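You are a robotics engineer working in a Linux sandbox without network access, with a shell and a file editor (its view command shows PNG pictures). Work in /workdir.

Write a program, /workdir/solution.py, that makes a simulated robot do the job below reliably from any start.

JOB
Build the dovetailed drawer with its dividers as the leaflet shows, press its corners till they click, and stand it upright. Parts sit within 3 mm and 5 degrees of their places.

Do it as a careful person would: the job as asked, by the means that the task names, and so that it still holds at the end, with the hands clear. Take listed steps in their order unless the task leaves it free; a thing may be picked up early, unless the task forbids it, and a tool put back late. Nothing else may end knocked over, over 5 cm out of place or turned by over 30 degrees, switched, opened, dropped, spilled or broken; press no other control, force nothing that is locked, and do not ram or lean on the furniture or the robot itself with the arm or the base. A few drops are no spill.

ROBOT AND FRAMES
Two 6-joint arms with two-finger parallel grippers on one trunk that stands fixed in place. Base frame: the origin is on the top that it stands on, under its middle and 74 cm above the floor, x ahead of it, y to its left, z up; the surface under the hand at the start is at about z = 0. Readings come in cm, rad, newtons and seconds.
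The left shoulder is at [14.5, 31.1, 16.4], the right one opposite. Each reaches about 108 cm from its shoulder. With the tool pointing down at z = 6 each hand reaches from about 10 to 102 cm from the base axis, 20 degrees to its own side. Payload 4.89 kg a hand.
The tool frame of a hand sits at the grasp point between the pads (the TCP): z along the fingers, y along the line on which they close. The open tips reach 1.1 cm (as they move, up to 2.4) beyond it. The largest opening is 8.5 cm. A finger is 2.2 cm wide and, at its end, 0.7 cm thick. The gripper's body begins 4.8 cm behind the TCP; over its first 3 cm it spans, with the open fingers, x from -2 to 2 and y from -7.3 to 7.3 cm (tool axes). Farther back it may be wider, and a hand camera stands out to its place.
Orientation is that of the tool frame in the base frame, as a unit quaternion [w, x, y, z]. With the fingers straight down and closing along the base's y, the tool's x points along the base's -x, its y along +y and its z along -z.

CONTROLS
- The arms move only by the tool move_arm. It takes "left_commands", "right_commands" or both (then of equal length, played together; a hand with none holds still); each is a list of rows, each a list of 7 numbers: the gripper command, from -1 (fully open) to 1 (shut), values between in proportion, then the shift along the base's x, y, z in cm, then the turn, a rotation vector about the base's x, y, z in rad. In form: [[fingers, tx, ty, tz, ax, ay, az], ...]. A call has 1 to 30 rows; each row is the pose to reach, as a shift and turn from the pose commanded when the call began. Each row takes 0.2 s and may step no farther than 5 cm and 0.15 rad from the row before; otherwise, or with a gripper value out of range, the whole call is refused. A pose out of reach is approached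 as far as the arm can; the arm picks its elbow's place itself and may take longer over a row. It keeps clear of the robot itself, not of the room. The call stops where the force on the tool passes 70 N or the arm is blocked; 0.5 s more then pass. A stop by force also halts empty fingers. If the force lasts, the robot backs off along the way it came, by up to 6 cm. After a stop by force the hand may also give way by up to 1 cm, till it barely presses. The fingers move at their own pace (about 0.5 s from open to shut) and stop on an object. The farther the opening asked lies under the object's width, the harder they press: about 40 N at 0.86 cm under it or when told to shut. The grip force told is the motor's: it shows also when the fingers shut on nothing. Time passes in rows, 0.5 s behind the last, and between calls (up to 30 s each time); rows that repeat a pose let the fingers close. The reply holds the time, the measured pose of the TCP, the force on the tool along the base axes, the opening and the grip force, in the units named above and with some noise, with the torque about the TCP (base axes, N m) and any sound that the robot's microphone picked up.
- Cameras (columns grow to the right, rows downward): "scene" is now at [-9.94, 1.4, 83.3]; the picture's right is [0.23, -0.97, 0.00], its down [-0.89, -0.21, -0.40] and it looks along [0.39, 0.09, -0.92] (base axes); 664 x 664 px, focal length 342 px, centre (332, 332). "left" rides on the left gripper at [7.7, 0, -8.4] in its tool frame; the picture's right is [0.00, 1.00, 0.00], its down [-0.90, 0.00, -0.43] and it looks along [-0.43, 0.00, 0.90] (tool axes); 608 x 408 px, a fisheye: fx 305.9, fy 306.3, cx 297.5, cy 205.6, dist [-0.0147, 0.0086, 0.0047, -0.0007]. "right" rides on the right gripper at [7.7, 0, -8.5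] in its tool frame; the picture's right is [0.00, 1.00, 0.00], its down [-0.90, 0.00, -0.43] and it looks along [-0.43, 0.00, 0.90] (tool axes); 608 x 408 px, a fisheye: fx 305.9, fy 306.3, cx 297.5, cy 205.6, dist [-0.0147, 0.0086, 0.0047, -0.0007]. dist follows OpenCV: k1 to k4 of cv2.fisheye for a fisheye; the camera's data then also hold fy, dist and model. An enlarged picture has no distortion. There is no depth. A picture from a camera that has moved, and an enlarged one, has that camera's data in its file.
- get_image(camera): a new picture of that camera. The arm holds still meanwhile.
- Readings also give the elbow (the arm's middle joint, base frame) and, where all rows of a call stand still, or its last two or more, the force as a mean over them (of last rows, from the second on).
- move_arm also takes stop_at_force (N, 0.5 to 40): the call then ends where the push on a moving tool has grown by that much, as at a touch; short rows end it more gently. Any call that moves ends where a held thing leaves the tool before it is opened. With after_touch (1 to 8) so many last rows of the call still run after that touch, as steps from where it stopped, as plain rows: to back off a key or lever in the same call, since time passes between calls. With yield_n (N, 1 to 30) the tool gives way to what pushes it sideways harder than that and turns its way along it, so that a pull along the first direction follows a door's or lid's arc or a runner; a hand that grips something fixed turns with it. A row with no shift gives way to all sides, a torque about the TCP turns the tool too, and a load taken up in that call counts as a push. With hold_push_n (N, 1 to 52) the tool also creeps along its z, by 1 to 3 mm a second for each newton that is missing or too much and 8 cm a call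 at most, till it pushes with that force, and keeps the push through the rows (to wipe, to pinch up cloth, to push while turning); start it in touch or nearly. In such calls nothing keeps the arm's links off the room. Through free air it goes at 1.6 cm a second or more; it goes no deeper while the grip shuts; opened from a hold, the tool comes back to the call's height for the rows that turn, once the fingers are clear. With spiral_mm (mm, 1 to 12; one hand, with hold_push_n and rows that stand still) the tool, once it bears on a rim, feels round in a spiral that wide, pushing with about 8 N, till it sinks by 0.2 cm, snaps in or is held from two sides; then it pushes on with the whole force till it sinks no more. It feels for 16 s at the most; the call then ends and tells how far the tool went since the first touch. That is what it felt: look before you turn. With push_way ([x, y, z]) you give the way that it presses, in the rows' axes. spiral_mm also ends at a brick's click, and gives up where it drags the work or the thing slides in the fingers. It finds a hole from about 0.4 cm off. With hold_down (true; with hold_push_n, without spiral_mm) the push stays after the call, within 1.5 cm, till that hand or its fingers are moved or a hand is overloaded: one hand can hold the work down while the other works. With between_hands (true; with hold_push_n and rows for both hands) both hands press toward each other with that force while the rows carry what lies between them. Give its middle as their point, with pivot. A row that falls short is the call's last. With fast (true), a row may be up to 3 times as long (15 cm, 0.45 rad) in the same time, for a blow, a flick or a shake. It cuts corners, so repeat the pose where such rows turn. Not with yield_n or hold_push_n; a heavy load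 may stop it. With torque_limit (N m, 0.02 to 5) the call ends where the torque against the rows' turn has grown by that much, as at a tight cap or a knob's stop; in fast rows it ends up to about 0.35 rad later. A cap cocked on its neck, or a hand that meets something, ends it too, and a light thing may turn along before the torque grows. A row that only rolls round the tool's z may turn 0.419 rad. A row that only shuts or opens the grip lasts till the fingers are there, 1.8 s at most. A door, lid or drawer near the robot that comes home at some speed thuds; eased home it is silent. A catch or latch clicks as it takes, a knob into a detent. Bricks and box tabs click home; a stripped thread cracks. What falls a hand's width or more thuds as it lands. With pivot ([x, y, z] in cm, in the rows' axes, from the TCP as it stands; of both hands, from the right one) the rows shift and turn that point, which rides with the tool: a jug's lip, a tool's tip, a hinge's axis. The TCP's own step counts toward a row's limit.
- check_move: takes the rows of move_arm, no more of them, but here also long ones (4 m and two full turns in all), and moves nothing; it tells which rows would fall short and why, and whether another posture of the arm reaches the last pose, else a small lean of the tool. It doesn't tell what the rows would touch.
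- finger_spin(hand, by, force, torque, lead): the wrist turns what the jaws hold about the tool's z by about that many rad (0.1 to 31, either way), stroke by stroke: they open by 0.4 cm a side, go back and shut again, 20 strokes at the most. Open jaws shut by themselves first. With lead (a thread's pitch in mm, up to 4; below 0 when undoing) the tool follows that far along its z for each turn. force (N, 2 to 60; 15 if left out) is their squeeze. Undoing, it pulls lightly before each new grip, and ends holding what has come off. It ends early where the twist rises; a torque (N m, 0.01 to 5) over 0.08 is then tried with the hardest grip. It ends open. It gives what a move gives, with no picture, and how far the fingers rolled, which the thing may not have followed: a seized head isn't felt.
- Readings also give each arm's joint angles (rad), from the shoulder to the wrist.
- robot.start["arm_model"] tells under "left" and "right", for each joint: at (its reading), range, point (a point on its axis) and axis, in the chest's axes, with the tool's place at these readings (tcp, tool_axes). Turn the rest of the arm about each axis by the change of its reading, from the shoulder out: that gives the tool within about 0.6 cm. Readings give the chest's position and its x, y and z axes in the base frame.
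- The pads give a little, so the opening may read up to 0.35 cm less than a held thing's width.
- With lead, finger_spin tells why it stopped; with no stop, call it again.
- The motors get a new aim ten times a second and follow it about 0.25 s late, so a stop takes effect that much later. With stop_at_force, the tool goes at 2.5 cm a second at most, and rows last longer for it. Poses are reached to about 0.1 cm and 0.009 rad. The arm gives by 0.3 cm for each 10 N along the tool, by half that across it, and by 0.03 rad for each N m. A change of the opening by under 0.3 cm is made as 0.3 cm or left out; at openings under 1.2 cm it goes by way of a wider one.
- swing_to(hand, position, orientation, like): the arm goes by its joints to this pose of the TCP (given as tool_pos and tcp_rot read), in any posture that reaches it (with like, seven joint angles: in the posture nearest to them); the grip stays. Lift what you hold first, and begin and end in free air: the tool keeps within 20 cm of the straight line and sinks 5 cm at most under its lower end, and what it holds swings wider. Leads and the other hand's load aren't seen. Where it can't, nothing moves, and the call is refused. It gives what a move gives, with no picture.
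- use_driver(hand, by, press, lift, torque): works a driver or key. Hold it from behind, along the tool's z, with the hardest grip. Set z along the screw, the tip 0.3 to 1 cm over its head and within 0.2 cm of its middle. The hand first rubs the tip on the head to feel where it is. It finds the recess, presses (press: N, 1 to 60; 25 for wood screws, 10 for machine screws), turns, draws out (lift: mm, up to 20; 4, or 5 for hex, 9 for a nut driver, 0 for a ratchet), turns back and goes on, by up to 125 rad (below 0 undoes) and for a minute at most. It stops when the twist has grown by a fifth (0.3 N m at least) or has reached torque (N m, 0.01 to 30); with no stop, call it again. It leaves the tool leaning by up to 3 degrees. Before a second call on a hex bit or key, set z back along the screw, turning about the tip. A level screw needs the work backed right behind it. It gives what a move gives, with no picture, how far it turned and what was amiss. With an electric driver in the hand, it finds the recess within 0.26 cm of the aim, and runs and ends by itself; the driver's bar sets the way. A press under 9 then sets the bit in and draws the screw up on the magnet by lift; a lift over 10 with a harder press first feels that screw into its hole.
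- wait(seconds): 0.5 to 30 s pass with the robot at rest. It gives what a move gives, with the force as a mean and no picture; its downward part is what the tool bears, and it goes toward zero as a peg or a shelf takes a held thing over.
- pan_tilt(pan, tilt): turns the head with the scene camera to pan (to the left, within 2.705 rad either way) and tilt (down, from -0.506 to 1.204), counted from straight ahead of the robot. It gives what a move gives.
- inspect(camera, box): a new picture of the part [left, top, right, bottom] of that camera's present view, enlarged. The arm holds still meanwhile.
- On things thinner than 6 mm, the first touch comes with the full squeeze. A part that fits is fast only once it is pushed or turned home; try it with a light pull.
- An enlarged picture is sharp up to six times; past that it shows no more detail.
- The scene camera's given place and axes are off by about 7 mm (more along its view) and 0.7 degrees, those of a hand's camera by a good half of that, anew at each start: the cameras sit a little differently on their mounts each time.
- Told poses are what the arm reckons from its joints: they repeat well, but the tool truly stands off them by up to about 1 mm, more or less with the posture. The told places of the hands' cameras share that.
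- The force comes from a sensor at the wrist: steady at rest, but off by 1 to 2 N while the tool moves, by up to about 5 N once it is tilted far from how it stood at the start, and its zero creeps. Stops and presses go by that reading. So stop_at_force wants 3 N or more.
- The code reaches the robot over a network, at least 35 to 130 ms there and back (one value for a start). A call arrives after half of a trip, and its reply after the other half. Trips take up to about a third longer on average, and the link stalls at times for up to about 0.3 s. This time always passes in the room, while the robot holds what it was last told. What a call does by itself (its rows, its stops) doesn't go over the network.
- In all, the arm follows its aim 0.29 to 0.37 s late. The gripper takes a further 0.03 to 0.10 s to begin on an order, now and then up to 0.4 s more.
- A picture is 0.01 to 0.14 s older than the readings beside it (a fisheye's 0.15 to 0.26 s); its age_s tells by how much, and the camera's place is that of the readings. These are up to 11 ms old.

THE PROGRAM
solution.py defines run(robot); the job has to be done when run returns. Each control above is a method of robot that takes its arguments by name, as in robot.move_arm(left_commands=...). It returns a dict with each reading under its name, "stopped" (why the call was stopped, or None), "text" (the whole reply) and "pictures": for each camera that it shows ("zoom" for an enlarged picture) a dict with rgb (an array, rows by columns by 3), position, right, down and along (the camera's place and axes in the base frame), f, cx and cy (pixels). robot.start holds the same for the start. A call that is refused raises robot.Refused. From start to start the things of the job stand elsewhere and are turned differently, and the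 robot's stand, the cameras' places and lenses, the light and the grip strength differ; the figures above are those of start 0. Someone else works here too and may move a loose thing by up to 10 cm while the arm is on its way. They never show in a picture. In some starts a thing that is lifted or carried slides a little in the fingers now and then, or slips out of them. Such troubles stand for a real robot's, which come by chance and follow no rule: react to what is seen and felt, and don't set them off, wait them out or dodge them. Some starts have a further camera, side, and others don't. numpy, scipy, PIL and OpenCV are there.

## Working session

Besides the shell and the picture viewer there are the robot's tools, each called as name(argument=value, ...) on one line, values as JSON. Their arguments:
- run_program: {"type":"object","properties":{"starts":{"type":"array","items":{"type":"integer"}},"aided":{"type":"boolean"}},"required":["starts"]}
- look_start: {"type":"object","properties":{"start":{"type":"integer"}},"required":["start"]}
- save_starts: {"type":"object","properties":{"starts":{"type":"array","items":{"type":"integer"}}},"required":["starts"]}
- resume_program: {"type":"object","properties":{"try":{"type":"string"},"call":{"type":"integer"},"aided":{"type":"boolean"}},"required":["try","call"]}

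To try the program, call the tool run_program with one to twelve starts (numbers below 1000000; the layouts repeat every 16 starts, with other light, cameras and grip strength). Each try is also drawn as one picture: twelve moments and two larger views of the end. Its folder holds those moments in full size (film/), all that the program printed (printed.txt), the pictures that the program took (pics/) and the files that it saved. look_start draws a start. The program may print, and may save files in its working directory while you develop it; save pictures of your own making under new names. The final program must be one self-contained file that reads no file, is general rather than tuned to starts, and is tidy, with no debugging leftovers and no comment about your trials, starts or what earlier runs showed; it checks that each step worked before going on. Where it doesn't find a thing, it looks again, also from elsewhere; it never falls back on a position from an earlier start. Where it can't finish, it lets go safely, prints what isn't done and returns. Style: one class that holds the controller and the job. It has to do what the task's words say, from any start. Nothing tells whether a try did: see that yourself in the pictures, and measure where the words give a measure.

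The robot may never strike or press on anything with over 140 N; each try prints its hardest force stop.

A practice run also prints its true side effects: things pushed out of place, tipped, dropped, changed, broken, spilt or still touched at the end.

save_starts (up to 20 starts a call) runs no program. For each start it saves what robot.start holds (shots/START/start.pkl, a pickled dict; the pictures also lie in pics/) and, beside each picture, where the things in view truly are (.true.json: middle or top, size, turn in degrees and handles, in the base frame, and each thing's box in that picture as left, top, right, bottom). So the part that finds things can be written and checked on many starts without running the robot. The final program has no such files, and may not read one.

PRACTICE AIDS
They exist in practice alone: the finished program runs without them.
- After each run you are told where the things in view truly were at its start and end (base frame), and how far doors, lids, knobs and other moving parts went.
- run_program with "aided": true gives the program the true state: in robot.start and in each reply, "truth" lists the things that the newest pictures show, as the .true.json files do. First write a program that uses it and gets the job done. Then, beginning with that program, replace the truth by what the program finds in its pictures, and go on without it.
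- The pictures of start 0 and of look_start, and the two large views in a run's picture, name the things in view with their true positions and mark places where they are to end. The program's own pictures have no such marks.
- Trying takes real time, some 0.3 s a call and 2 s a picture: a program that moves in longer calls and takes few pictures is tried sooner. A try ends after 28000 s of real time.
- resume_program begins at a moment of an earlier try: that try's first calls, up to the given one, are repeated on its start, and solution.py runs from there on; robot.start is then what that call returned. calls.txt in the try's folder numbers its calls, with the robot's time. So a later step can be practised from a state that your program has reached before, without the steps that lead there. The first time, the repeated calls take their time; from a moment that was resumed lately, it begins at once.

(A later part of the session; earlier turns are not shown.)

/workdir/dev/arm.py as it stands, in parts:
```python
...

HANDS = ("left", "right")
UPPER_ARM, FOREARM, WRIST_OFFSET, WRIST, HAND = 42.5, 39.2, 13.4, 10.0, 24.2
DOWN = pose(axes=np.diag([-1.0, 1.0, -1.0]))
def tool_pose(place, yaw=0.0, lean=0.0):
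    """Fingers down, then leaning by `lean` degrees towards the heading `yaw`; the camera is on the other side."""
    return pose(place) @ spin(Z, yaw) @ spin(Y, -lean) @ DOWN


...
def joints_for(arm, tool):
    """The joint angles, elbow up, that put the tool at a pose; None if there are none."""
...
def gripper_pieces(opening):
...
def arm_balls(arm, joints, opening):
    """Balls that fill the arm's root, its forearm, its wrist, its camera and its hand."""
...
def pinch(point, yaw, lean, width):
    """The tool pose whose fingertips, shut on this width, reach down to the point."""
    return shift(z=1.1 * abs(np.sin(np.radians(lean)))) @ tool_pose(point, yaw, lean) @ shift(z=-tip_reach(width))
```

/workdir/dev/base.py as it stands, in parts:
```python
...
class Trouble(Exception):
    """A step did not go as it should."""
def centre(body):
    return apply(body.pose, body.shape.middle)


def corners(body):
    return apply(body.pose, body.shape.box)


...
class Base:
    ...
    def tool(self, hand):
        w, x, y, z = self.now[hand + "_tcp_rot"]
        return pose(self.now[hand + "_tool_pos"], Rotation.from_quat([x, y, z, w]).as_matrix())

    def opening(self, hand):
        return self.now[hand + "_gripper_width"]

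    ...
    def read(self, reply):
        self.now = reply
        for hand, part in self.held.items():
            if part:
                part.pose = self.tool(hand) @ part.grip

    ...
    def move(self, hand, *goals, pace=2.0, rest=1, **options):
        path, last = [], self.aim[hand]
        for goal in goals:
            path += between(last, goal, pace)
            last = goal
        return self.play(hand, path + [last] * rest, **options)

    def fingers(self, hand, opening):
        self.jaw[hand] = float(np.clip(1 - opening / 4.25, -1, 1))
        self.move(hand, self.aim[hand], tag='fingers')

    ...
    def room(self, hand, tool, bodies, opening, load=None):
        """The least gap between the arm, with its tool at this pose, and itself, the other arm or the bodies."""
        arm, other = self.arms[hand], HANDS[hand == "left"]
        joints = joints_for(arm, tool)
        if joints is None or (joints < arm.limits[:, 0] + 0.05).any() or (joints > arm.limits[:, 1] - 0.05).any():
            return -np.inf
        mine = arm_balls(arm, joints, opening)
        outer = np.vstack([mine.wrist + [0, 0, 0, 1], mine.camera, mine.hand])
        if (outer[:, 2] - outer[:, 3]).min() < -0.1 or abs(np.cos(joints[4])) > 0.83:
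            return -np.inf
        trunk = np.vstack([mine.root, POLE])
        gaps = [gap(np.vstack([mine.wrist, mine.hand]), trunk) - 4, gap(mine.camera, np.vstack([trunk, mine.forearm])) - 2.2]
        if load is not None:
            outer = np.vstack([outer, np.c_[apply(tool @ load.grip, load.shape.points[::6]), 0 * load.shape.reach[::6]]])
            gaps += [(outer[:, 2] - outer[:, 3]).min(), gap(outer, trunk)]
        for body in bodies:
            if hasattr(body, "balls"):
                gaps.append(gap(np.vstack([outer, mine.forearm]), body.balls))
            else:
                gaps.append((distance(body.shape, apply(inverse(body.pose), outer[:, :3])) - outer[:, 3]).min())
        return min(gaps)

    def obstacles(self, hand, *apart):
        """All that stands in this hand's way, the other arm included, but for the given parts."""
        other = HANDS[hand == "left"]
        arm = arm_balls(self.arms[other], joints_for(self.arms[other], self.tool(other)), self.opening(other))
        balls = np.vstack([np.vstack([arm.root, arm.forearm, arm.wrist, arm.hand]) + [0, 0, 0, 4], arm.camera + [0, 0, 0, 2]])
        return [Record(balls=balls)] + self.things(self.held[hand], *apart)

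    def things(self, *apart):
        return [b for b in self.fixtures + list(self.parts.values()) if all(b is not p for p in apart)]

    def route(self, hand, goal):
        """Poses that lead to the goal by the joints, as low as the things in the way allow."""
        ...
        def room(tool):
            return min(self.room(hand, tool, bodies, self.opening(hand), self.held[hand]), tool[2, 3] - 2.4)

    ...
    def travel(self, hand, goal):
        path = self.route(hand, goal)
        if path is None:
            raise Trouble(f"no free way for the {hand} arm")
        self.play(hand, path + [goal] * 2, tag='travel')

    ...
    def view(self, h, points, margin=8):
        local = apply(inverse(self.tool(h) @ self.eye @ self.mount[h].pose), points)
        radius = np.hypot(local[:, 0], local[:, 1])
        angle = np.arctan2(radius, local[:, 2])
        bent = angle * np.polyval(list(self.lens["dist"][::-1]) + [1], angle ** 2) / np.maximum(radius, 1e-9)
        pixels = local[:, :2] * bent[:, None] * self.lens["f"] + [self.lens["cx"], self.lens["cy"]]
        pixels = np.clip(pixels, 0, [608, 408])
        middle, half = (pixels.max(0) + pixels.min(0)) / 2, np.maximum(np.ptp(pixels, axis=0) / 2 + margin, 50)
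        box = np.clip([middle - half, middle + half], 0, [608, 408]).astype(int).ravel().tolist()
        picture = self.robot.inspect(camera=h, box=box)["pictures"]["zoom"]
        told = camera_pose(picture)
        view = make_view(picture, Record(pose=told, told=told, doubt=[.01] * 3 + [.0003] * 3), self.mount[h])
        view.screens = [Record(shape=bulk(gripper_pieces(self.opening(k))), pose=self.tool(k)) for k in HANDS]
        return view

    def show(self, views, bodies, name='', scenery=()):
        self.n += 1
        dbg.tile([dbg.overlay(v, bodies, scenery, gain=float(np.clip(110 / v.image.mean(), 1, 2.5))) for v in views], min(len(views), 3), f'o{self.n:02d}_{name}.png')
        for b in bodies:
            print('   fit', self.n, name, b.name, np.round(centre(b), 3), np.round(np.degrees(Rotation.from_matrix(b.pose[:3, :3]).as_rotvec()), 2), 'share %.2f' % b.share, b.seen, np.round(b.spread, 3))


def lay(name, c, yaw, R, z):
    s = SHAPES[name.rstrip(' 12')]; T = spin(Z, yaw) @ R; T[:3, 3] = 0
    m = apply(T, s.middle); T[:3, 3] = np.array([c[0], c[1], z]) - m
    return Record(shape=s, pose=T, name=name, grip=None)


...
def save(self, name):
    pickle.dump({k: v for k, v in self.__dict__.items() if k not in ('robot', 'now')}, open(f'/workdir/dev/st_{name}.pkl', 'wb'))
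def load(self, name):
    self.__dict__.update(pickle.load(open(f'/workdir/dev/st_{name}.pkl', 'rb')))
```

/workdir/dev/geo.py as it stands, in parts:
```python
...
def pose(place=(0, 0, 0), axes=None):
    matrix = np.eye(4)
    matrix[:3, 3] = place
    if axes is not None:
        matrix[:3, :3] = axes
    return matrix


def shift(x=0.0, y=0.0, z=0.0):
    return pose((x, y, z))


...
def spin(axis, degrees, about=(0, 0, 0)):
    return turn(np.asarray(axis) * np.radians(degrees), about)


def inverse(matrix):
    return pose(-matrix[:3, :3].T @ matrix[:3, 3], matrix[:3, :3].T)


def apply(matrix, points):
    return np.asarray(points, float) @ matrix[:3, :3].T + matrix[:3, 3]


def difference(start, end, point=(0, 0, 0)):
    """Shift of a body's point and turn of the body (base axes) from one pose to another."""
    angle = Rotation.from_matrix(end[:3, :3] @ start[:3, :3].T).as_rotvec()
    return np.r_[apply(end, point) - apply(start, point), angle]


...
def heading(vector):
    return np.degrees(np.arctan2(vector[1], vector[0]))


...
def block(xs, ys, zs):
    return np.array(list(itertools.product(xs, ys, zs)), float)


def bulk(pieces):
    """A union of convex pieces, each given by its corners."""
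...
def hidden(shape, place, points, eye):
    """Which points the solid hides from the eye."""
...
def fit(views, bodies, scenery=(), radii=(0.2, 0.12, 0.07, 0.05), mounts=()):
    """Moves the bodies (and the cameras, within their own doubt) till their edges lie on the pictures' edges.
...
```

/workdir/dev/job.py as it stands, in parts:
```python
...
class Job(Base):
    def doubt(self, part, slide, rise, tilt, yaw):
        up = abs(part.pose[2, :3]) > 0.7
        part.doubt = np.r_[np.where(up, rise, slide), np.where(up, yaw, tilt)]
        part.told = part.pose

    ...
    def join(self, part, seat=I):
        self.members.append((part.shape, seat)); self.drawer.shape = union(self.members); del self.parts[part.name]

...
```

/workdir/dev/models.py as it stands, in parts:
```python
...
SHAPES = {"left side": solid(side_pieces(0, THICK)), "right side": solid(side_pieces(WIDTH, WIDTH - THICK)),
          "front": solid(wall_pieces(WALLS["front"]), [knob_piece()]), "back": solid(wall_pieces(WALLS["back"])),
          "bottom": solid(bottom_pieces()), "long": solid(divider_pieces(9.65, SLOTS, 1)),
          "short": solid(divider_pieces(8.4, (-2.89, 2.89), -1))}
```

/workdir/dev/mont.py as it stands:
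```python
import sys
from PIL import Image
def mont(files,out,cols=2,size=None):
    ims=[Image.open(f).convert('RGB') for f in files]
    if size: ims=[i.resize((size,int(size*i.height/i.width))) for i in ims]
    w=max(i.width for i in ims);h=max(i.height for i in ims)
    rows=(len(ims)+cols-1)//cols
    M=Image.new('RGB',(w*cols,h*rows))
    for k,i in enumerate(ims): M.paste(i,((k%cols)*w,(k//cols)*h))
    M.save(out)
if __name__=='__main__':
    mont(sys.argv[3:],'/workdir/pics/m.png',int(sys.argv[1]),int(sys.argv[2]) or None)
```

resume_program(try="010_start0", call=48)

```text
start 0: the program crashed; ended at 219 s after 73 calls; force stops 0; side effects: none; picture: runs/019_start0/film.png
truly, at the start (base frame, cm): left drawer side middle [31.9, 9.3, 0.7], turned 156.0 degrees; drawer bottom middle [45.2, -27.3, 9.9], turned 101.0 degrees; long divider middle [21.2, -14.1, 2.9], turned 13.0 degrees; short divider middle [22.8, -21.5, 2.9], turned 13.0 degrees; long divider middle [22.0, -17.8, 2.9], turned 13.0 degrees; short divider middle [23.7, -25.2, 2.9], turned 13.0 degrees; drawer front middle [30.4, 31.5, 1.5], turned -86.0 degrees; drawer back middle [29.2, 40.9, 0.5], turned -84.0 degrees; right drawer side middle [25.7, 57.0, 0.5], turned 140.0 degrees; drawer leaflet middle [62.9, 20.1, 13.3], turned -76.0 degrees; bottom holder middle [45.0, -27.3, 1.7], turned 11.0 degrees; carpenter pencil middle [70.0, 52.0, 0.4], turned 75.0 degrees; board holder middle [22.4, -19.6, 1.4], turned -77.0 degrees
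truly, at the end (base frame, cm): left drawer side middle [30.4, 11.6, 0.7], turned 0.0 degrees; drawer bottom middle [45.2, -27.3, 9.9], turned 101.0 degrees; long divider middle [21.2, -14.1, 2.9], turned 13.0 degrees; short divider middle [22.8, -21.5, 2.9], turned 13.0 degrees; long divider middle [22.0, -17.8, 2.9], turned 13.0 degrees; short divider middle [23.7, -25.2, 2.9], turned 13.0 degrees; drawer front middle [19.8, 11.7, 9.7], turned 0.0 degrees; drawer back middle [40.4, 11.5, 9.7], turned 0.0 degrees; right drawer side middle [17.3, 54.7, 0.5], turned 137.0 degrees; drawer leaflet middle [62.9, 20.1, 13.3], turned -76.0 degrees; bottom holder middle [45.0, -27.3, 1.7], turned 11.0 degrees
25 12.228] [-0.16  2.48 -0.36] share 0.88 128 [0.038 0.011 0.012 0.001 0.006 0.005]
   fit 14 hover left side [30.373 11.53   9.648] [-0.01 -0.13 -0.19] share 0.94 146 [0.018 0.021 0.016 0.002 0.002 0.002]
rel [ 0.44   0.063  2.601 -0.003  0.045 -0.003]
 195.9 l  p[18.66, 11.65, 10.66] e[0.04, 0.02, -0.02] F[-2.4, -0.7, -1.3] T[0.17, -0.34, 0.06] w5.59  
   fit 15 hover front [20.609 11.579 10.902] [ 0.07 -0.13 -0.37] share 0.80 133 [0.035 0.01  0.012 0.001 0.005 0.005]
   fit 15 hover left side [30.419 11.554  9.639] [ 0.01 -0.09 -0.12] share 0.91 98 [0.021 0.026 0.017 0.002 0.002 0.003]
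rel [-0.008  0.004  1.279  0.001 -0.001 -0.004]
 200.3 l down p[18.69, 11.61, 9.56] e[0.07, -0.02, 0.38] F[-2.5, -0.6, 0.1] T[0.15, -0.45, 0.03] w5.59 stopped in row 14 (left hand): the force 
 201.8 l press p[18.64, 11.64, 9.53] e[-0.05, 0.03, 0.17] F[-3.2, -0.7, 6.4] T[0.2, -0.46, 0.08] w5.59  
 203.3 l press p[18.61, 11.62, 9.5] e[-0.08, 0.01, 0.34] F[-3.3, -0.7, 9.1] T[0.28, -0.5, 0.14] w5.59  
 204.8 l press p[18.65, 11.62, 9.41] e[-0.04, 0.01, 0.45] F[-1.7, 1.0, 13.0] T[0.24, -0.46, 0.09] w5.59  {'heard': 'snap'}
   fit 16 pressed front [20.602 11.592  9.644] [-0.    0.06 -0.28] share 0.70 113 [0.027 0.009 0.012 0.001 0.004 0.005]
   fit 16 pressed left side [30.432 11.547  9.637] [ 0.02 -0.14 -0.21] share 0.99 48 [0.032 0.045 0.019 0.003 0.002 0.006]
rel [-0.03   0.009  0.032 -0.     0.003 -0.001]
 207.0 l  p[18.63, 11.67, 9.41] e[-0.02, 0.05, 0.0] F[-1.7, -2.0, 0.1] T[0.16, -0.42, 0.0] w5.59  
 208.1 l fingers p[18.63, 11.66, 9.41] e[-0.02, 0.04, 0.0] F[-2.6, -1.1, 0.0] T[0.21, -0.37, 0.1] w7.52  
 210.0 l  p[14.83, 11.72, 12.73] e[-0.07, 0.09, 0.01] F[-2.9, -1.1, 0.2] T[0.22, -0.37, 0.07] w7.52  
 215.6 l travel p[21.44, 20.26, 25.59] e[0.02, 0.03, 0.01] F[0.3, 1.0, 0.0] T[-0.17, 0.06, 0.03] w7.52  
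 219.3 l travel p[30.61, 20.8, 20.17] e[-0.03, 0.06, -0.02] F[-0.6, 0.9, -0.6] T[-0.19, -0.11, 0.14] w7.52  
Traceback (most recent call last):
  File "solution.py", line 22, in run
    s.travel(h,d.pose@tool_pose([0,22,20],90,-60)); v2=s.view(h,corners(d),20)
    ~~~~~~~~^^^^^^^^^^^^^^^^^^^^^^^^^^^^^^^^^^^^^^
  File "/workdir/dev/base.py", line 151, in travel
    raise Trouble(f"no free way for the {hand} arm")
base.Trouble: no free way for the left arm
```

```bash
cd /workdir; grep -E "TROUBLE|rel|grip|heard|down" runs/019_start0/printed.txt | cut -c1-200; tail -1 runs/019_start0/calls.txt
```

```text
grip change [ 0.018 -0.091  0.013  0.003  0.001  0.006]
grip change [ 0.01  -0.055  0.03  -0.006  0.004  0.003]
rel [-0.112  0.005  2.616 -0.002  0.003  0.006]
rel [ 0.024 -0.014  1.328 -0.003  0.011 -0.001]
 153.5 l down p[38.55, 11.54, 9.66] e[-0.02, -0.02, 0.39] F[-2.6, -1.3, -0.1] T[0.22, -0.44, 0.11] w5.59 stopped in row 15 (left hand): the force 
 159.4 l press p[38.58, 11.56, 9.52] e[0.03, 0.02, 0.66] F[-3.9, -2.0, 14.8] T[0.35, -0.65, 0.08] w5.59  {'heard': 'snap'}
rel [ 0.029  0.011  0.05  -0.001  0.018  0.004]
grip change [-0.003 -0.086 -0.126  0.008  0.009 -0.006]
rel [ 0.44   0.063  2.601 -0.003  0.045 -0.003]
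rel [-0.008  0.004  1.279  0.001 -0.001 -0.004]
 200.3 l down p[18.69, 11.61, 9.56] e[0.07, -0.02, 0.38] F[-2.5, -0.6, 0.1] T[0.15, -0.45, 0.03] w5.59 stopped in row 14 (left hand): the force 
 204.8 l press p[18.65, 11.62, 9.41] e[-0.04, 0.01, 0.45] F[-1.7, 1.0, 13.0] T[0.24, -0.46, 0.09] w5.59  {'heard': 'snap'}
rel [-0.03   0.009  0.032 -0.     0.003 -0.001]
121 219.4 s inspect
```

```bash
cd /workdir; head -1 runs/019_start0/printed.txt; cat > solution.py <<'EOF'
import sys
sys.path.insert(0,'/workdir/dev')
from job import *
def run(robot):
    s=Job(robot); load(s,'b'); s.n=20; s.held={h:None for h in HANDS}; s.aim={h:s.tool(h) for h in HANDS}; s.jaw['left']=1-7.5/4.25
    s.mat=np.array([30.5,11.7])
    d=s.drawer=s.parts['left side']; d.pose=lay('left side',[30.41,11.55],-.15,I,.7).pose; s.members=[(d.shape,I)]
    s.join(s.parts['back']); s.join(s.parts['front'])
    v=s.view('left',corners(d),20)
    s.travel('left',d.pose@tool_pose([0,16,14],90,-45)); v2=s.view('left',corners(d),20)
    ps=[Record(shape=SHAPES[n],pose=d.pose,name=n) for n in ('left side','front','back')]
    for p in ps: p.doubt=[.2,.2,.02,.02,.02,.02]
    fit([v,v2],ps); s.show([v,v2],ps,'frame')
    print('rel',difference(ps[0].pose,ps[1].pose,(-10,2.8,18.5)),difference(ps[0].pose,ps[2].pose,(10,2.8,18.5)))
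    s.doubt(d,.3,.02,.003,.02); fit([v,v2],[d]); s.show([v,v2],[d],'rigid')
    s.travel('left',d.pose@tool_pose([0,14,22],90,-45))
    b=s.parts['bottom']; h='right'
    s.fingers(h,4)
    c=centre(b); yaw=heading(b.pose[:3,0])
    s.travel(h,tool_pose([c[0]-14,c[1],26],yaw-90,15)); v=s.view(h,corners(b),20)
    s.travel(h,tool_pose([c[0],c[1],28],yaw-180,0)); v2=s.view(h,corners(b),20)
    b.doubt=[.5,.5,.05,.03,.01,.05]; fit([v,v2],[b],radii=(.35,.2,.12,.07,.05)); s.show([v,v2],[b],'bottom')
    save(s,'c')
EOF
```

```text
0 0 0 [ 3.9  9.1 11.4] {('left', 1, 45): np.float64(1.4), ('right', 1, 45): np.float64(11.4), ('right', -1, 45): np.float64(7.2)}
```

resume_program(try="019_start0", call=121)

```text
start 0: the program crashed; ended at 220 s after 1 calls; force stops 0; side effects: none; picture: runs/020_start0/film.png
truly, at the start (base frame, cm): left drawer side middle [31.9, 9.3, 0.7], turned 156.0 degrees; drawer bottom middle [45.2, -27.3, 9.9], turned 101.0 degrees; long divider middle [21.2, -14.1, 2.9], turned 13.0 degrees; short divider middle [22.8, -21.5, 2.9], turned 13.0 degrees; long divider middle [22.0, -17.8, 2.9], turned 13.0 degrees; short divider middle [23.7, -25.2, 2.9], turned 13.0 degrees; drawer front middle [30.4, 31.5, 1.5], turned -86.0 degrees; drawer back middle [29.2, 40.9, 0.5], turned -84.0 degrees; right drawer side middle [25.7, 57.0, 0.5], turned 140.0 degrees; drawer leaflet middle [62.9, 20.1, 13.3], turned -76.0 degrees; bottom holder middle [45.0, -27.3, 1.7], turned 11.0 degrees; carpenter pencil middle [70.0, 52.0, 0.4], turned 75.0 degrees; board holder middle [22.4, -19.6, 1.4], turned -77.0 degrees
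truly, at the end (base frame, cm): left drawer side middle [30.4, 11.6, 0.7], turned 0.0 degrees; drawer bottom middle [45.2, -27.3, 9.9], turned 101.0 degrees; long divider middle [21.2, -14.1, 2.9], turned 13.0 degrees; short divider middle [22.8, -21.5, 2.9], turned 13.0 degrees; long divider middle [22.0, -17.8, 2.9], turned 13.0 degrees; short divider middle [23.7, -25.2, 2.9], turned 13.0 degrees; drawer front middle [19.8, 11.6, 9.7], turned 0.0 degrees; drawer back middle [40.4, 11.5, 9.7], turned 0.0 degrees; right drawer side middle [17.3, 54.7, 0.5], turned 137.0 degrees; drawer leaflet middle [62.9, 20.1, 13.3], turned -76.0 degrees; bottom holder middle [45.0, -27.3, 1.7], turned 11.0 degrees
Traceback (most recent call last):
  File "solution.py", line 10, in run
    s.travel('left',d.pose@tool_pose([0,16,14],90,-45)); v2=s.view('left',corners(d),20)
    ~~~~~~~~^^^^^^^^^^^^^^^^^^^^^^^^^^^^^^^^^^^^^^^^^^^
  File "/workdir/dev/base.py", line 151, in travel
    raise Trouble(f"no free way for the {hand} arm")
base.Trouble: no free way for the left arm
```

```bash
cd /workdir; python3 - <<'EOF'
s=open('dev/base.py').read()
a=s.index('    def obstacles'); b=s.index('    def things')
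s=s[:a]+'''    def arm_body(self, hand, tool):
        """An arm as an obstacle, with the distance that the robot keeps from itself."""
        arm = arm_balls(self.arms[hand], joints_for(self.arms[hand], tool), self.opening(hand))
        return Record(balls=np.vstack([np.vstack([arm.root, arm.forearm, arm.wrist, arm.hand]) + [0, 0, 0, 4], arm.camera + [0, 0, 0, 2]]))

    def obstacles(self, hand, *apart):
        """All that stands in this hand's way, the other arm included, but for the given parts."""
        return [self.arm_body(OTHER[hand], self.tool(OTHER[hand]))] + self.things(self.held[hand], *apart)

    def park(self, hand):
        side = self.arms[hand].side
        self.travel(hand, tool_pose((34, side * 58, 32), side * 30))

    def screens(self, tools):
        return [Record(shape=bulk(gripper_pieces(self.opening(hand))), pose=tool) for hand, tool in tools.items()]

    def vantage(self, hand, spots, across, sweep):
        """Takes the hand to where its camera shows best how the spots stand along the direction `across`,
        clear of the other arm's poses in `sweep`."""
        other, middle = OTHER[hand], spots.mean(0)
        bodies = self.obstacles(hand) + [self.arm_body(other, tool) for tool in sweep]
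        options = []
        for azimuth, elevation, far in itertools.product(range(0, 360, 15), (30, 40, 50, 60, 70), (17, 21, 26)):
            axes = spin(Z, azimuth) @ spin(Y, 90 + elevation)
            place = middle - far * axes[:3, 2]
            lengths = np.linalg.norm(spots - place, axis=1)
            slant = abs((spots - place) @ across) / lengths
            if slant.min() > 0.2:
                options.append((slant.max() + lengths.max() / 40, pose(place) @ axes))
        for _, camera in sorted(options, key=lambda option: option[0]):
            for roll in (90, 45, 135, 0, 180, -45, -135, -90):
                eye = camera @ spin(Z, roll) @ spin(X, -8)
                tool = eye @ inverse(self.eye)
                local = apply(inverse(eye), spots)
                if (abs(local[:, :2]) > local[:, 2:] * [1.0, 0.6]).any() or self.room(hand, tool, bodies, self.opening(hand)) < 1.5:
                    continue
                screens = self.screens({hand: tool, other: self.tool(other)}) + self.things()
                near = spots + 1.5 * (eye[:3, 3] - spots) / np.linalg.norm(eye[:3, 3] - spots, axis=1, keepdims=True)
                if not any(hidden(b.shape, b.pose, near, eye[:3, 3]).any() for b in screens) and self.route(hand, tool):
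                    print('vantage', apply(inverse(self.drawer.pose), eye[:3, 3]), roll)
                    return self.travel(hand, tool)
        raise Trouble(f"the {hand} hand finds no place to watch from")

'''+s[b:]
s=s.replace("view.screens = [Record(shape=bulk(gripper_pieces(self.opening(k))), pose=self.tool(k)) for k in HANDS]","view.screens = self.screens({k: self.tool(k) for k in HANDS})")
s=s.replace("arm, other = self.arms[hand], HANDS[hand == \"left\"]\n        joints = joints_for(arm, tool)","arm = self.arms[hand]\n        joints = joints_for(arm, tool)")
open('dev/base.py','w').write(s)
s=open('dev/arm.py').read()
s=s.replace('HANDS = ("left", "right")','HANDS = ("left", "right")\nOTHER = {"left": "right", "right": "left"}')
open('dev/arm.py','w').write(s)
EOF
cat > solution.py <<'EOF'
import sys
sys.path.insert(0,'/workdir/dev')
from job import *
def run(robot):
    s=Job(robot); load(s,'b'); s.n=20; s.held={h:None for h in HANDS}; s.aim={h:s.tool(h) for h in HANDS}; s.jaw['left']=1-7.5/4.25
    s.mat=np.array([30.5,11.7])
    d=s.drawer=s.parts['left side']; d.pose=lay('left side',[30.41,11.55],-.15,I,.7).pose; s.members=[(d.shape,I)]
    s.join(s.parts['back']); s.join(s.parts['front'])
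    v=s.view('left',corners(d),20)
    s.travel('left',d.pose@tool_pose([0,18,22],0,0)@spin(X,-20)); v2=s.view('left',corners(d),20)
    ps=[Record(shape=SHAPES[n],pose=d.pose,name=n) for n in ('left side','front','back')]
    for p in ps: p.doubt=[.2,.2,.02,.02,.02,.02]
    fit([v,v2],ps); s.show([v,v2],ps,'frame')
    print('rel',difference(ps[0].pose,ps[1].pose,(-10,2.8,18.5)),difference(ps[0].pose,ps[2].pose,(10,2.8,18.5)))
    s.doubt(d,.3,.02,.003,.02); fit([v,v2],[d]); s.show([v,v2],[d],'rigid')
    s.park('left'); s.fingers('left',8.5)
    b=s.parts['bottom']; h='right'
    s.fingers(h,4)
    c=centre(b); yaw=heading(b.pose[:3,0])
    s.travel(h,tool_pose([c[0]-10,c[1],26],yaw-90,0)); v=s.view(h,corners(b),20)
    s.travel(h,tool_pose([c[0],c[1],28],yaw,0)); v2=s.view(h,corners(b),20)
    b.doubt=[.5,.5,.05,.03,.01,.05]; fit([v,v2],[b],radii=(.35,.2,.12,.07,.05)); s.show([v,v2],[b],'bottom')
    save(s,'c')
EOF
```

```text
(no output)
```

resume_program(try="019_start0", call=121)

```text
start 0: the program ran to its end; ended at 240 s after 10 calls; force stops 0; side effects: none; picture: runs/021_start0/film.png
truly, at the start (base frame, cm): left drawer side middle [31.9, 9.3, 0.7], turned 156.0 degrees; drawer bottom middle [45.2, -27.3, 9.9], turned 101.0 degrees; long divider middle [21.2, -14.1, 2.9], turned 13.0 degrees; short divider middle [22.8, -21.5, 2.9], turned 13.0 degrees; long divider middle [22.0, -17.8, 2.9], turned 13.0 degrees; short divider middle [23.7, -25.2, 2.9], turned 13.0 degrees; drawer front middle [30.4, 31.5, 1.5], turned -86.0 degrees; drawer back middle [29.2, 40.9, 0.5], turned -84.0 degrees; right drawer side middle [25.7, 57.0, 0.5], turned 140.0 degrees; drawer leaflet middle [62.9, 20.1, 13.3], turned -76.0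 degrees; bottom holder middle [45.0, -27.3, 1.7], turned 11.0 degrees; carpenter pencil middle [70.0, 52.0, 0.4], turned 75.0 degrees; board holder middle [22.4, -19.6, 1.4], turned -77.0 degrees
truly, at the end (base frame, cm): left drawer side middle [30.4, 11.6, 0.7], turned 0.0 degrees; drawer bottom middle [45.2, -27.3, 9.9], turned 101.0 degrees; long divider middle [21.2, -14.1, 2.9], turned 13.0 degrees; short divider middle [22.8, -21.5, 2.9], turned 13.0 degrees; long divider middle [22.0, -17.8, 2.9], turned 13.0 degrees; short divider middle [23.7, -25.2, 2.9], turned 13.0 degrees; drawer front middle [19.8, 11.6, 9.7], turned 0.0 degrees; drawer back middle [40.4, 11.5, 9.7], turned 0.0 degrees; bottom holder middle [45.0, -27.3, 1.7], turned 11.0 degrees; board holder middle [22.4, -19.6, 1.4], turned -77.0 degrees
 224.3 l travel p[30.7, 26.78, 22.14] e[0.05, 0.03, -0.06] F[-1.8, 0.0, -0.6] T[0.06, -0.24, -0.12] w7.52  
   fit 21 frame left side [30.347 11.535  0.704] [-0.73 -0.19 -0.04] share 0.70 470 [0.03  0.016 0.019 0.011 0.01  0.004]
   fit 21 frame front [20.526 11.549  9.686] [ 0.15 -0.08 -0.92] share 0.57 528 [0.012 0.016 0.015 0.001 0.001 0.002]
   fit 21 frame back [40.415 11.453  9.657] [ 0.02  0.11 -0.03] share 0.70 490 [0.017 0.016 0.018 0.002 0.002 0.002]
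rel [ 0.027 -0.247  0.066  0.015  0.002 -0.015] [ 0.145 -0.307 -0.03   0.013  0.005  0.   ]
   fit 22 rigid left side [30.359 11.549  9.732] [ 0.06  0.07 -0.22] share 0.67 1496 [0.009 0.01  0.01  0.    0.001 0.001]
 230.2 l travel p[33.97, 58.04, 31.97] e[-0.03, 0.04, -0.03] F[0.3, -0.4, -0.7] T[0.07, 0.03, 0.0] w7.52  
 231.2 l fingers p[33.97, 58.04, 31.97] e[-0.03, 0.04, -0.03] F[0.2, -0.1, -0.2] T[0.02, 0.02, -0.01] w8.51  
 232.5 r fingers p[31.98, -54.96, 29.96] e[0.0, 0.0, 0.0] F[-0.3, 0.3, 0.3] T[-0.05, -0.06, 0.01] w3.95  
 235.8 r travel p[35.28, -27.33, 25.99] e[0.0, 0.0, -0.01] F[-0.4, -0.3, 0.5] T[0.01, -0.08, 0.03] w3.95  
 240.0 r travel p[45.22, -27.29, 28.0] e[-0.06, 0.04, 0.0] F[-0.6, -0.1, 0.2] T[0.02, -0.1, 0.0] w3.95  
   fit 23 bottom bottom [ 45.193 -27.317   9.854] [  1.52   2.04 100.67] share 0.46 431 [0.013 0.022 0.03  0.003 0.001 0.001]
```

View /workdir/runs/021_start0/o22_rigid.png

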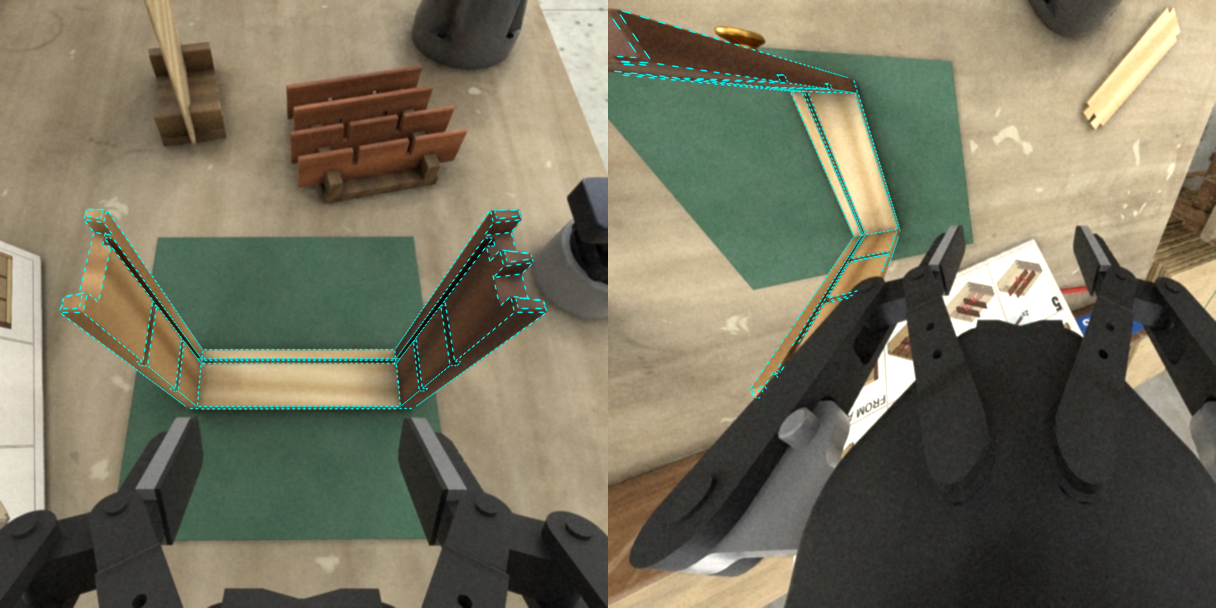

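View /workdir/runs/021_start0/o23_bottom.png

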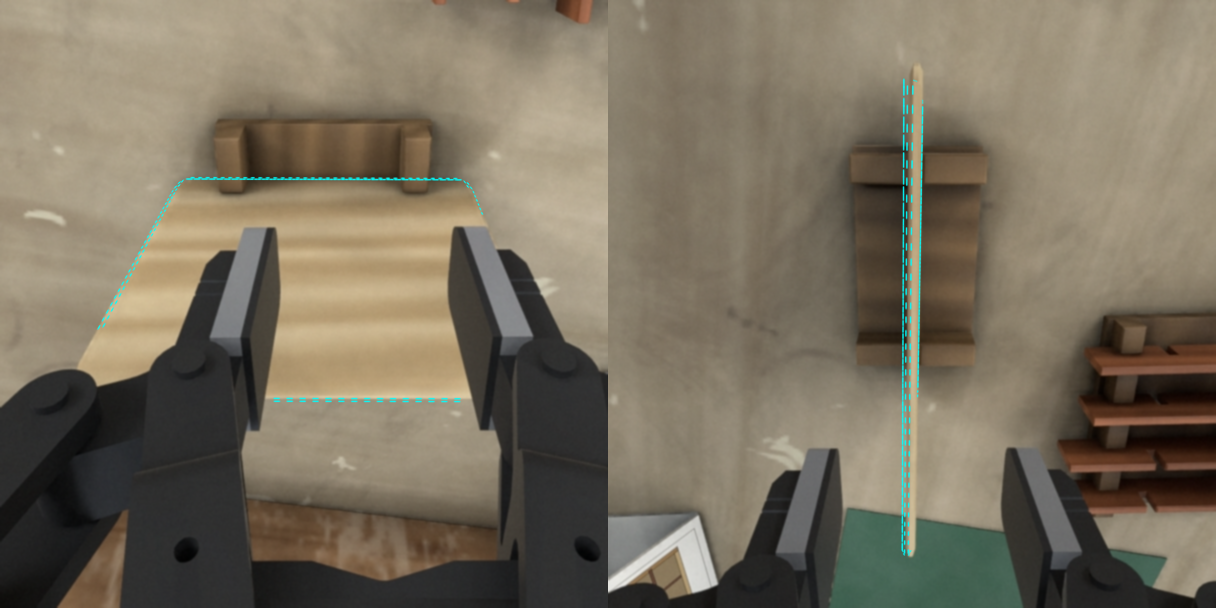

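```bash
cd /workdir; tail -1 runs/021_start0/calls.txt; cat > solution.py <<'EOF'
import sys
sys.path.insert(0,'/workdir/dev')
from job import *
def run(robot):
    s=Job(robot); load(s,'c'); d=s.drawer; b=s.parts['bottom']; h='right'
    b.pose=lay('bottom',[45.28,-27.33],101,spin(X,1.2),9.85).pose
    top=apply(b.pose,(0,BOTTOM_Y,18.3)); yaw=heading(b.pose[:3,0])
    g=pinch(top-3*Z,yaw,0,.4)
    s.move(h,shift(z=4)@g); s.move(h,g,pace=.5,stop_at_force=5); s.fingers(h,0)
    b.pose=lay('bottom',top,yaw,I,9.85).pose
    b.grip=inverse(s.tool(h))@b.pose; s.held[h]=b
    s.move(h,shift(z=5)@s.aim[h],pace=1)
    for seat in (I,spin(Z,180,b.shape.middle)):
        print(s.room(h,shift(z=20)@d.pose@seat@inverse(b.grip),[],1),s.room(h,d.pose@seat@inverse(b.grip),[],1))
    s.travel(h,shift(z=21)@d.pose@inverse(b.grip))
    s.move(h,shift(z=19.5)@d.pose@inverse(b.grip),rest=3)
    spots=apply(d.pose,[(-9.4,1.2,18.6),(9.4,1.2,18.6)])
    s.vantage('left',spots,d.pose[:3,1],[d.pose@inverse(b.grip)])
    vs=[s.view('left',p+block(*[(-1.5,1.5)]*3),10) for p in spots]+[s.view('left',np.vstack([spots+5*Z,spots-5*Z]),30)]
    for v in vs: v.stance.doubt=[.07]*3+[.002]*3
    b.share=d.share=0; b.seen=d.seen=0; b.spread=d.spread=np.zeros(6); s.show(vs,[b,d],'raw')
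    save(s,'d')
EOF
```

```text
131 240.1 s inspect
```

resume_program(try="021_start0", call=131)

```text
start 0: the program ran to its end; ended at 261 s after 11 calls; force stops 0; side effects: trinket bottom is still touched; picture: runs/022_start0/film.png
truly, at the start (base frame, cm): left drawer side middle [31.9, 9.3, 0.7], turned 156.0 degrees; drawer bottom middle [45.2, -27.3, 9.9], turned 101.0 degrees; long divider middle [21.2, -14.1, 2.9], turned 13.0 degrees; short divider middle [22.8, -21.5, 2.9], turned 13.0 degrees; long divider middle [22.0, -17.8, 2.9], turned 13.0 degrees; short divider middle [23.7, -25.2, 2.9], turned 13.0 degrees; drawer front middle [30.4, 31.5, 1.5], turned -86.0 degrees; drawer back middle [29.2, 40.9, 0.5], turned -84.0 degrees; right drawer side middle [25.7, 57.0, 0.5], turned 140.0 degrees; drawer leaflet middle [62.9, 20.1, 13.3], turned -76.0 degrees; bottom holder middle [45.0, -27.3, 1.7], turned 11.0 degrees; carpenter pencil middle [70.0, 52.0, 0.4], turned 75.0 degrees; board holder middle [22.4, -19.6, 1.4], turned -77.0 degrees
truly, at the end (base frame, cm): left drawer side middle [30.4, 11.6, 0.7], turned 0.0 degrees; drawer bottom middle [30.5, 10.0, 28.6], turned 0.0 degrees; long divider middle [21.2, -14.1, 2.9], turned 13.0 degrees; short divider middle [22.8, -21.5, 2.9], turned 13.0 degrees; long divider middle [22.0, -17.8, 2.9], turned 13.0 degrees; short divider middle [23.7, -25.2, 2.9], turned 13.0 degrees; drawer front middle [19.8, 11.6, 9.7], turned 0.0 degrees; drawer back middle [40.4, 11.5, 9.7], turned 0.0 degrees; right drawer side middle [17.3, 54.7, 0.5], turned 137.0 degrees; drawer leaflet middle [62.9, 20.1, 13.3], turned -76.0 degrees
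 241.6 r  p[45.42, -27.27, 22.09] e[-0.04, 0.02, -0.01] F[0.0, -0.2, 0.6] T[0.02, -0.03, -0.01] w3.95  
 244.1 r  p[45.44, -27.25, 18.1] e[-0.02, 0.04, 0.0] F[-0.2, 0.0, 0.7] T[-0.01, -0.03, 0.0] w3.95  
 245.4 r fingers p[45.43, -27.25, 18.11] e[-0.03, 0.04, 0.01] F[-0.6, 0.1, 0.8] T[-0.11, 0.03, -0.02] w0.42  
 247.2 r  p[45.38, -27.24, 23.06] e[-0.08, 0.05, -0.04] F[-0.2, 0.1, -0.6] T[-0.01, -0.03, 0.0] w0.42  
12.841755875047312 12.841755875047312
11.09290547952276 11.09290547952276
 252.9 r travel p[30.6, 9.98, 39.01] e[-0.01, 0.03, 0.02] F[0.0, -0.3, -0.7] T[0.04, -0.02, 0.01] w0.42  
 253.8 r travel p[30.61, 9.96, 39.01] e[-0.0, 0.01, 0.02] F[-0.1, -0.3, -0.5] T[0.04, -0.04, 0.0] w0.42  
 255.3 r  p[30.6, 9.97, 37.47] e[-0.01, 0.02, -0.02] F[-0.3, -0.1, 0.0] T[0.0, -0.05, 0.01] w0.42  
vantage [11.204  7.769 41.124] -90
 260.3 l travel p[40.95, 16.01, 29.93] e[-0.02, 0.06, -0.04] F[-0.7, 0.9, -0.6] T[-0.18, 0.01, 0.18] w8.51  
   fit 24 raw bottom [30.55   9.954 29.22 ] [ 0.11  0.   -0.08] share 0.00 0 [0. 0. 0. 0. 0. 0.]
   fit 24 raw left side [30.359 11.549  9.732] [ 0.06  0.07 -0.22] share 0.00 0 [0. 0. 0. 0. 0. 0.]
```

```bash
cd /workdir; ls runs/022_start0/pics/*.png; python3 dev/mont.py 3 0 runs/022_start0/pics/*zoom.png
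```

```text
runs/022_start0/pics/163_zoom.png
runs/022_start0/pics/174_zoom.png
runs/022_start0/pics/175_zoom.png
runs/022_start0/pics/176_zoom.png
```

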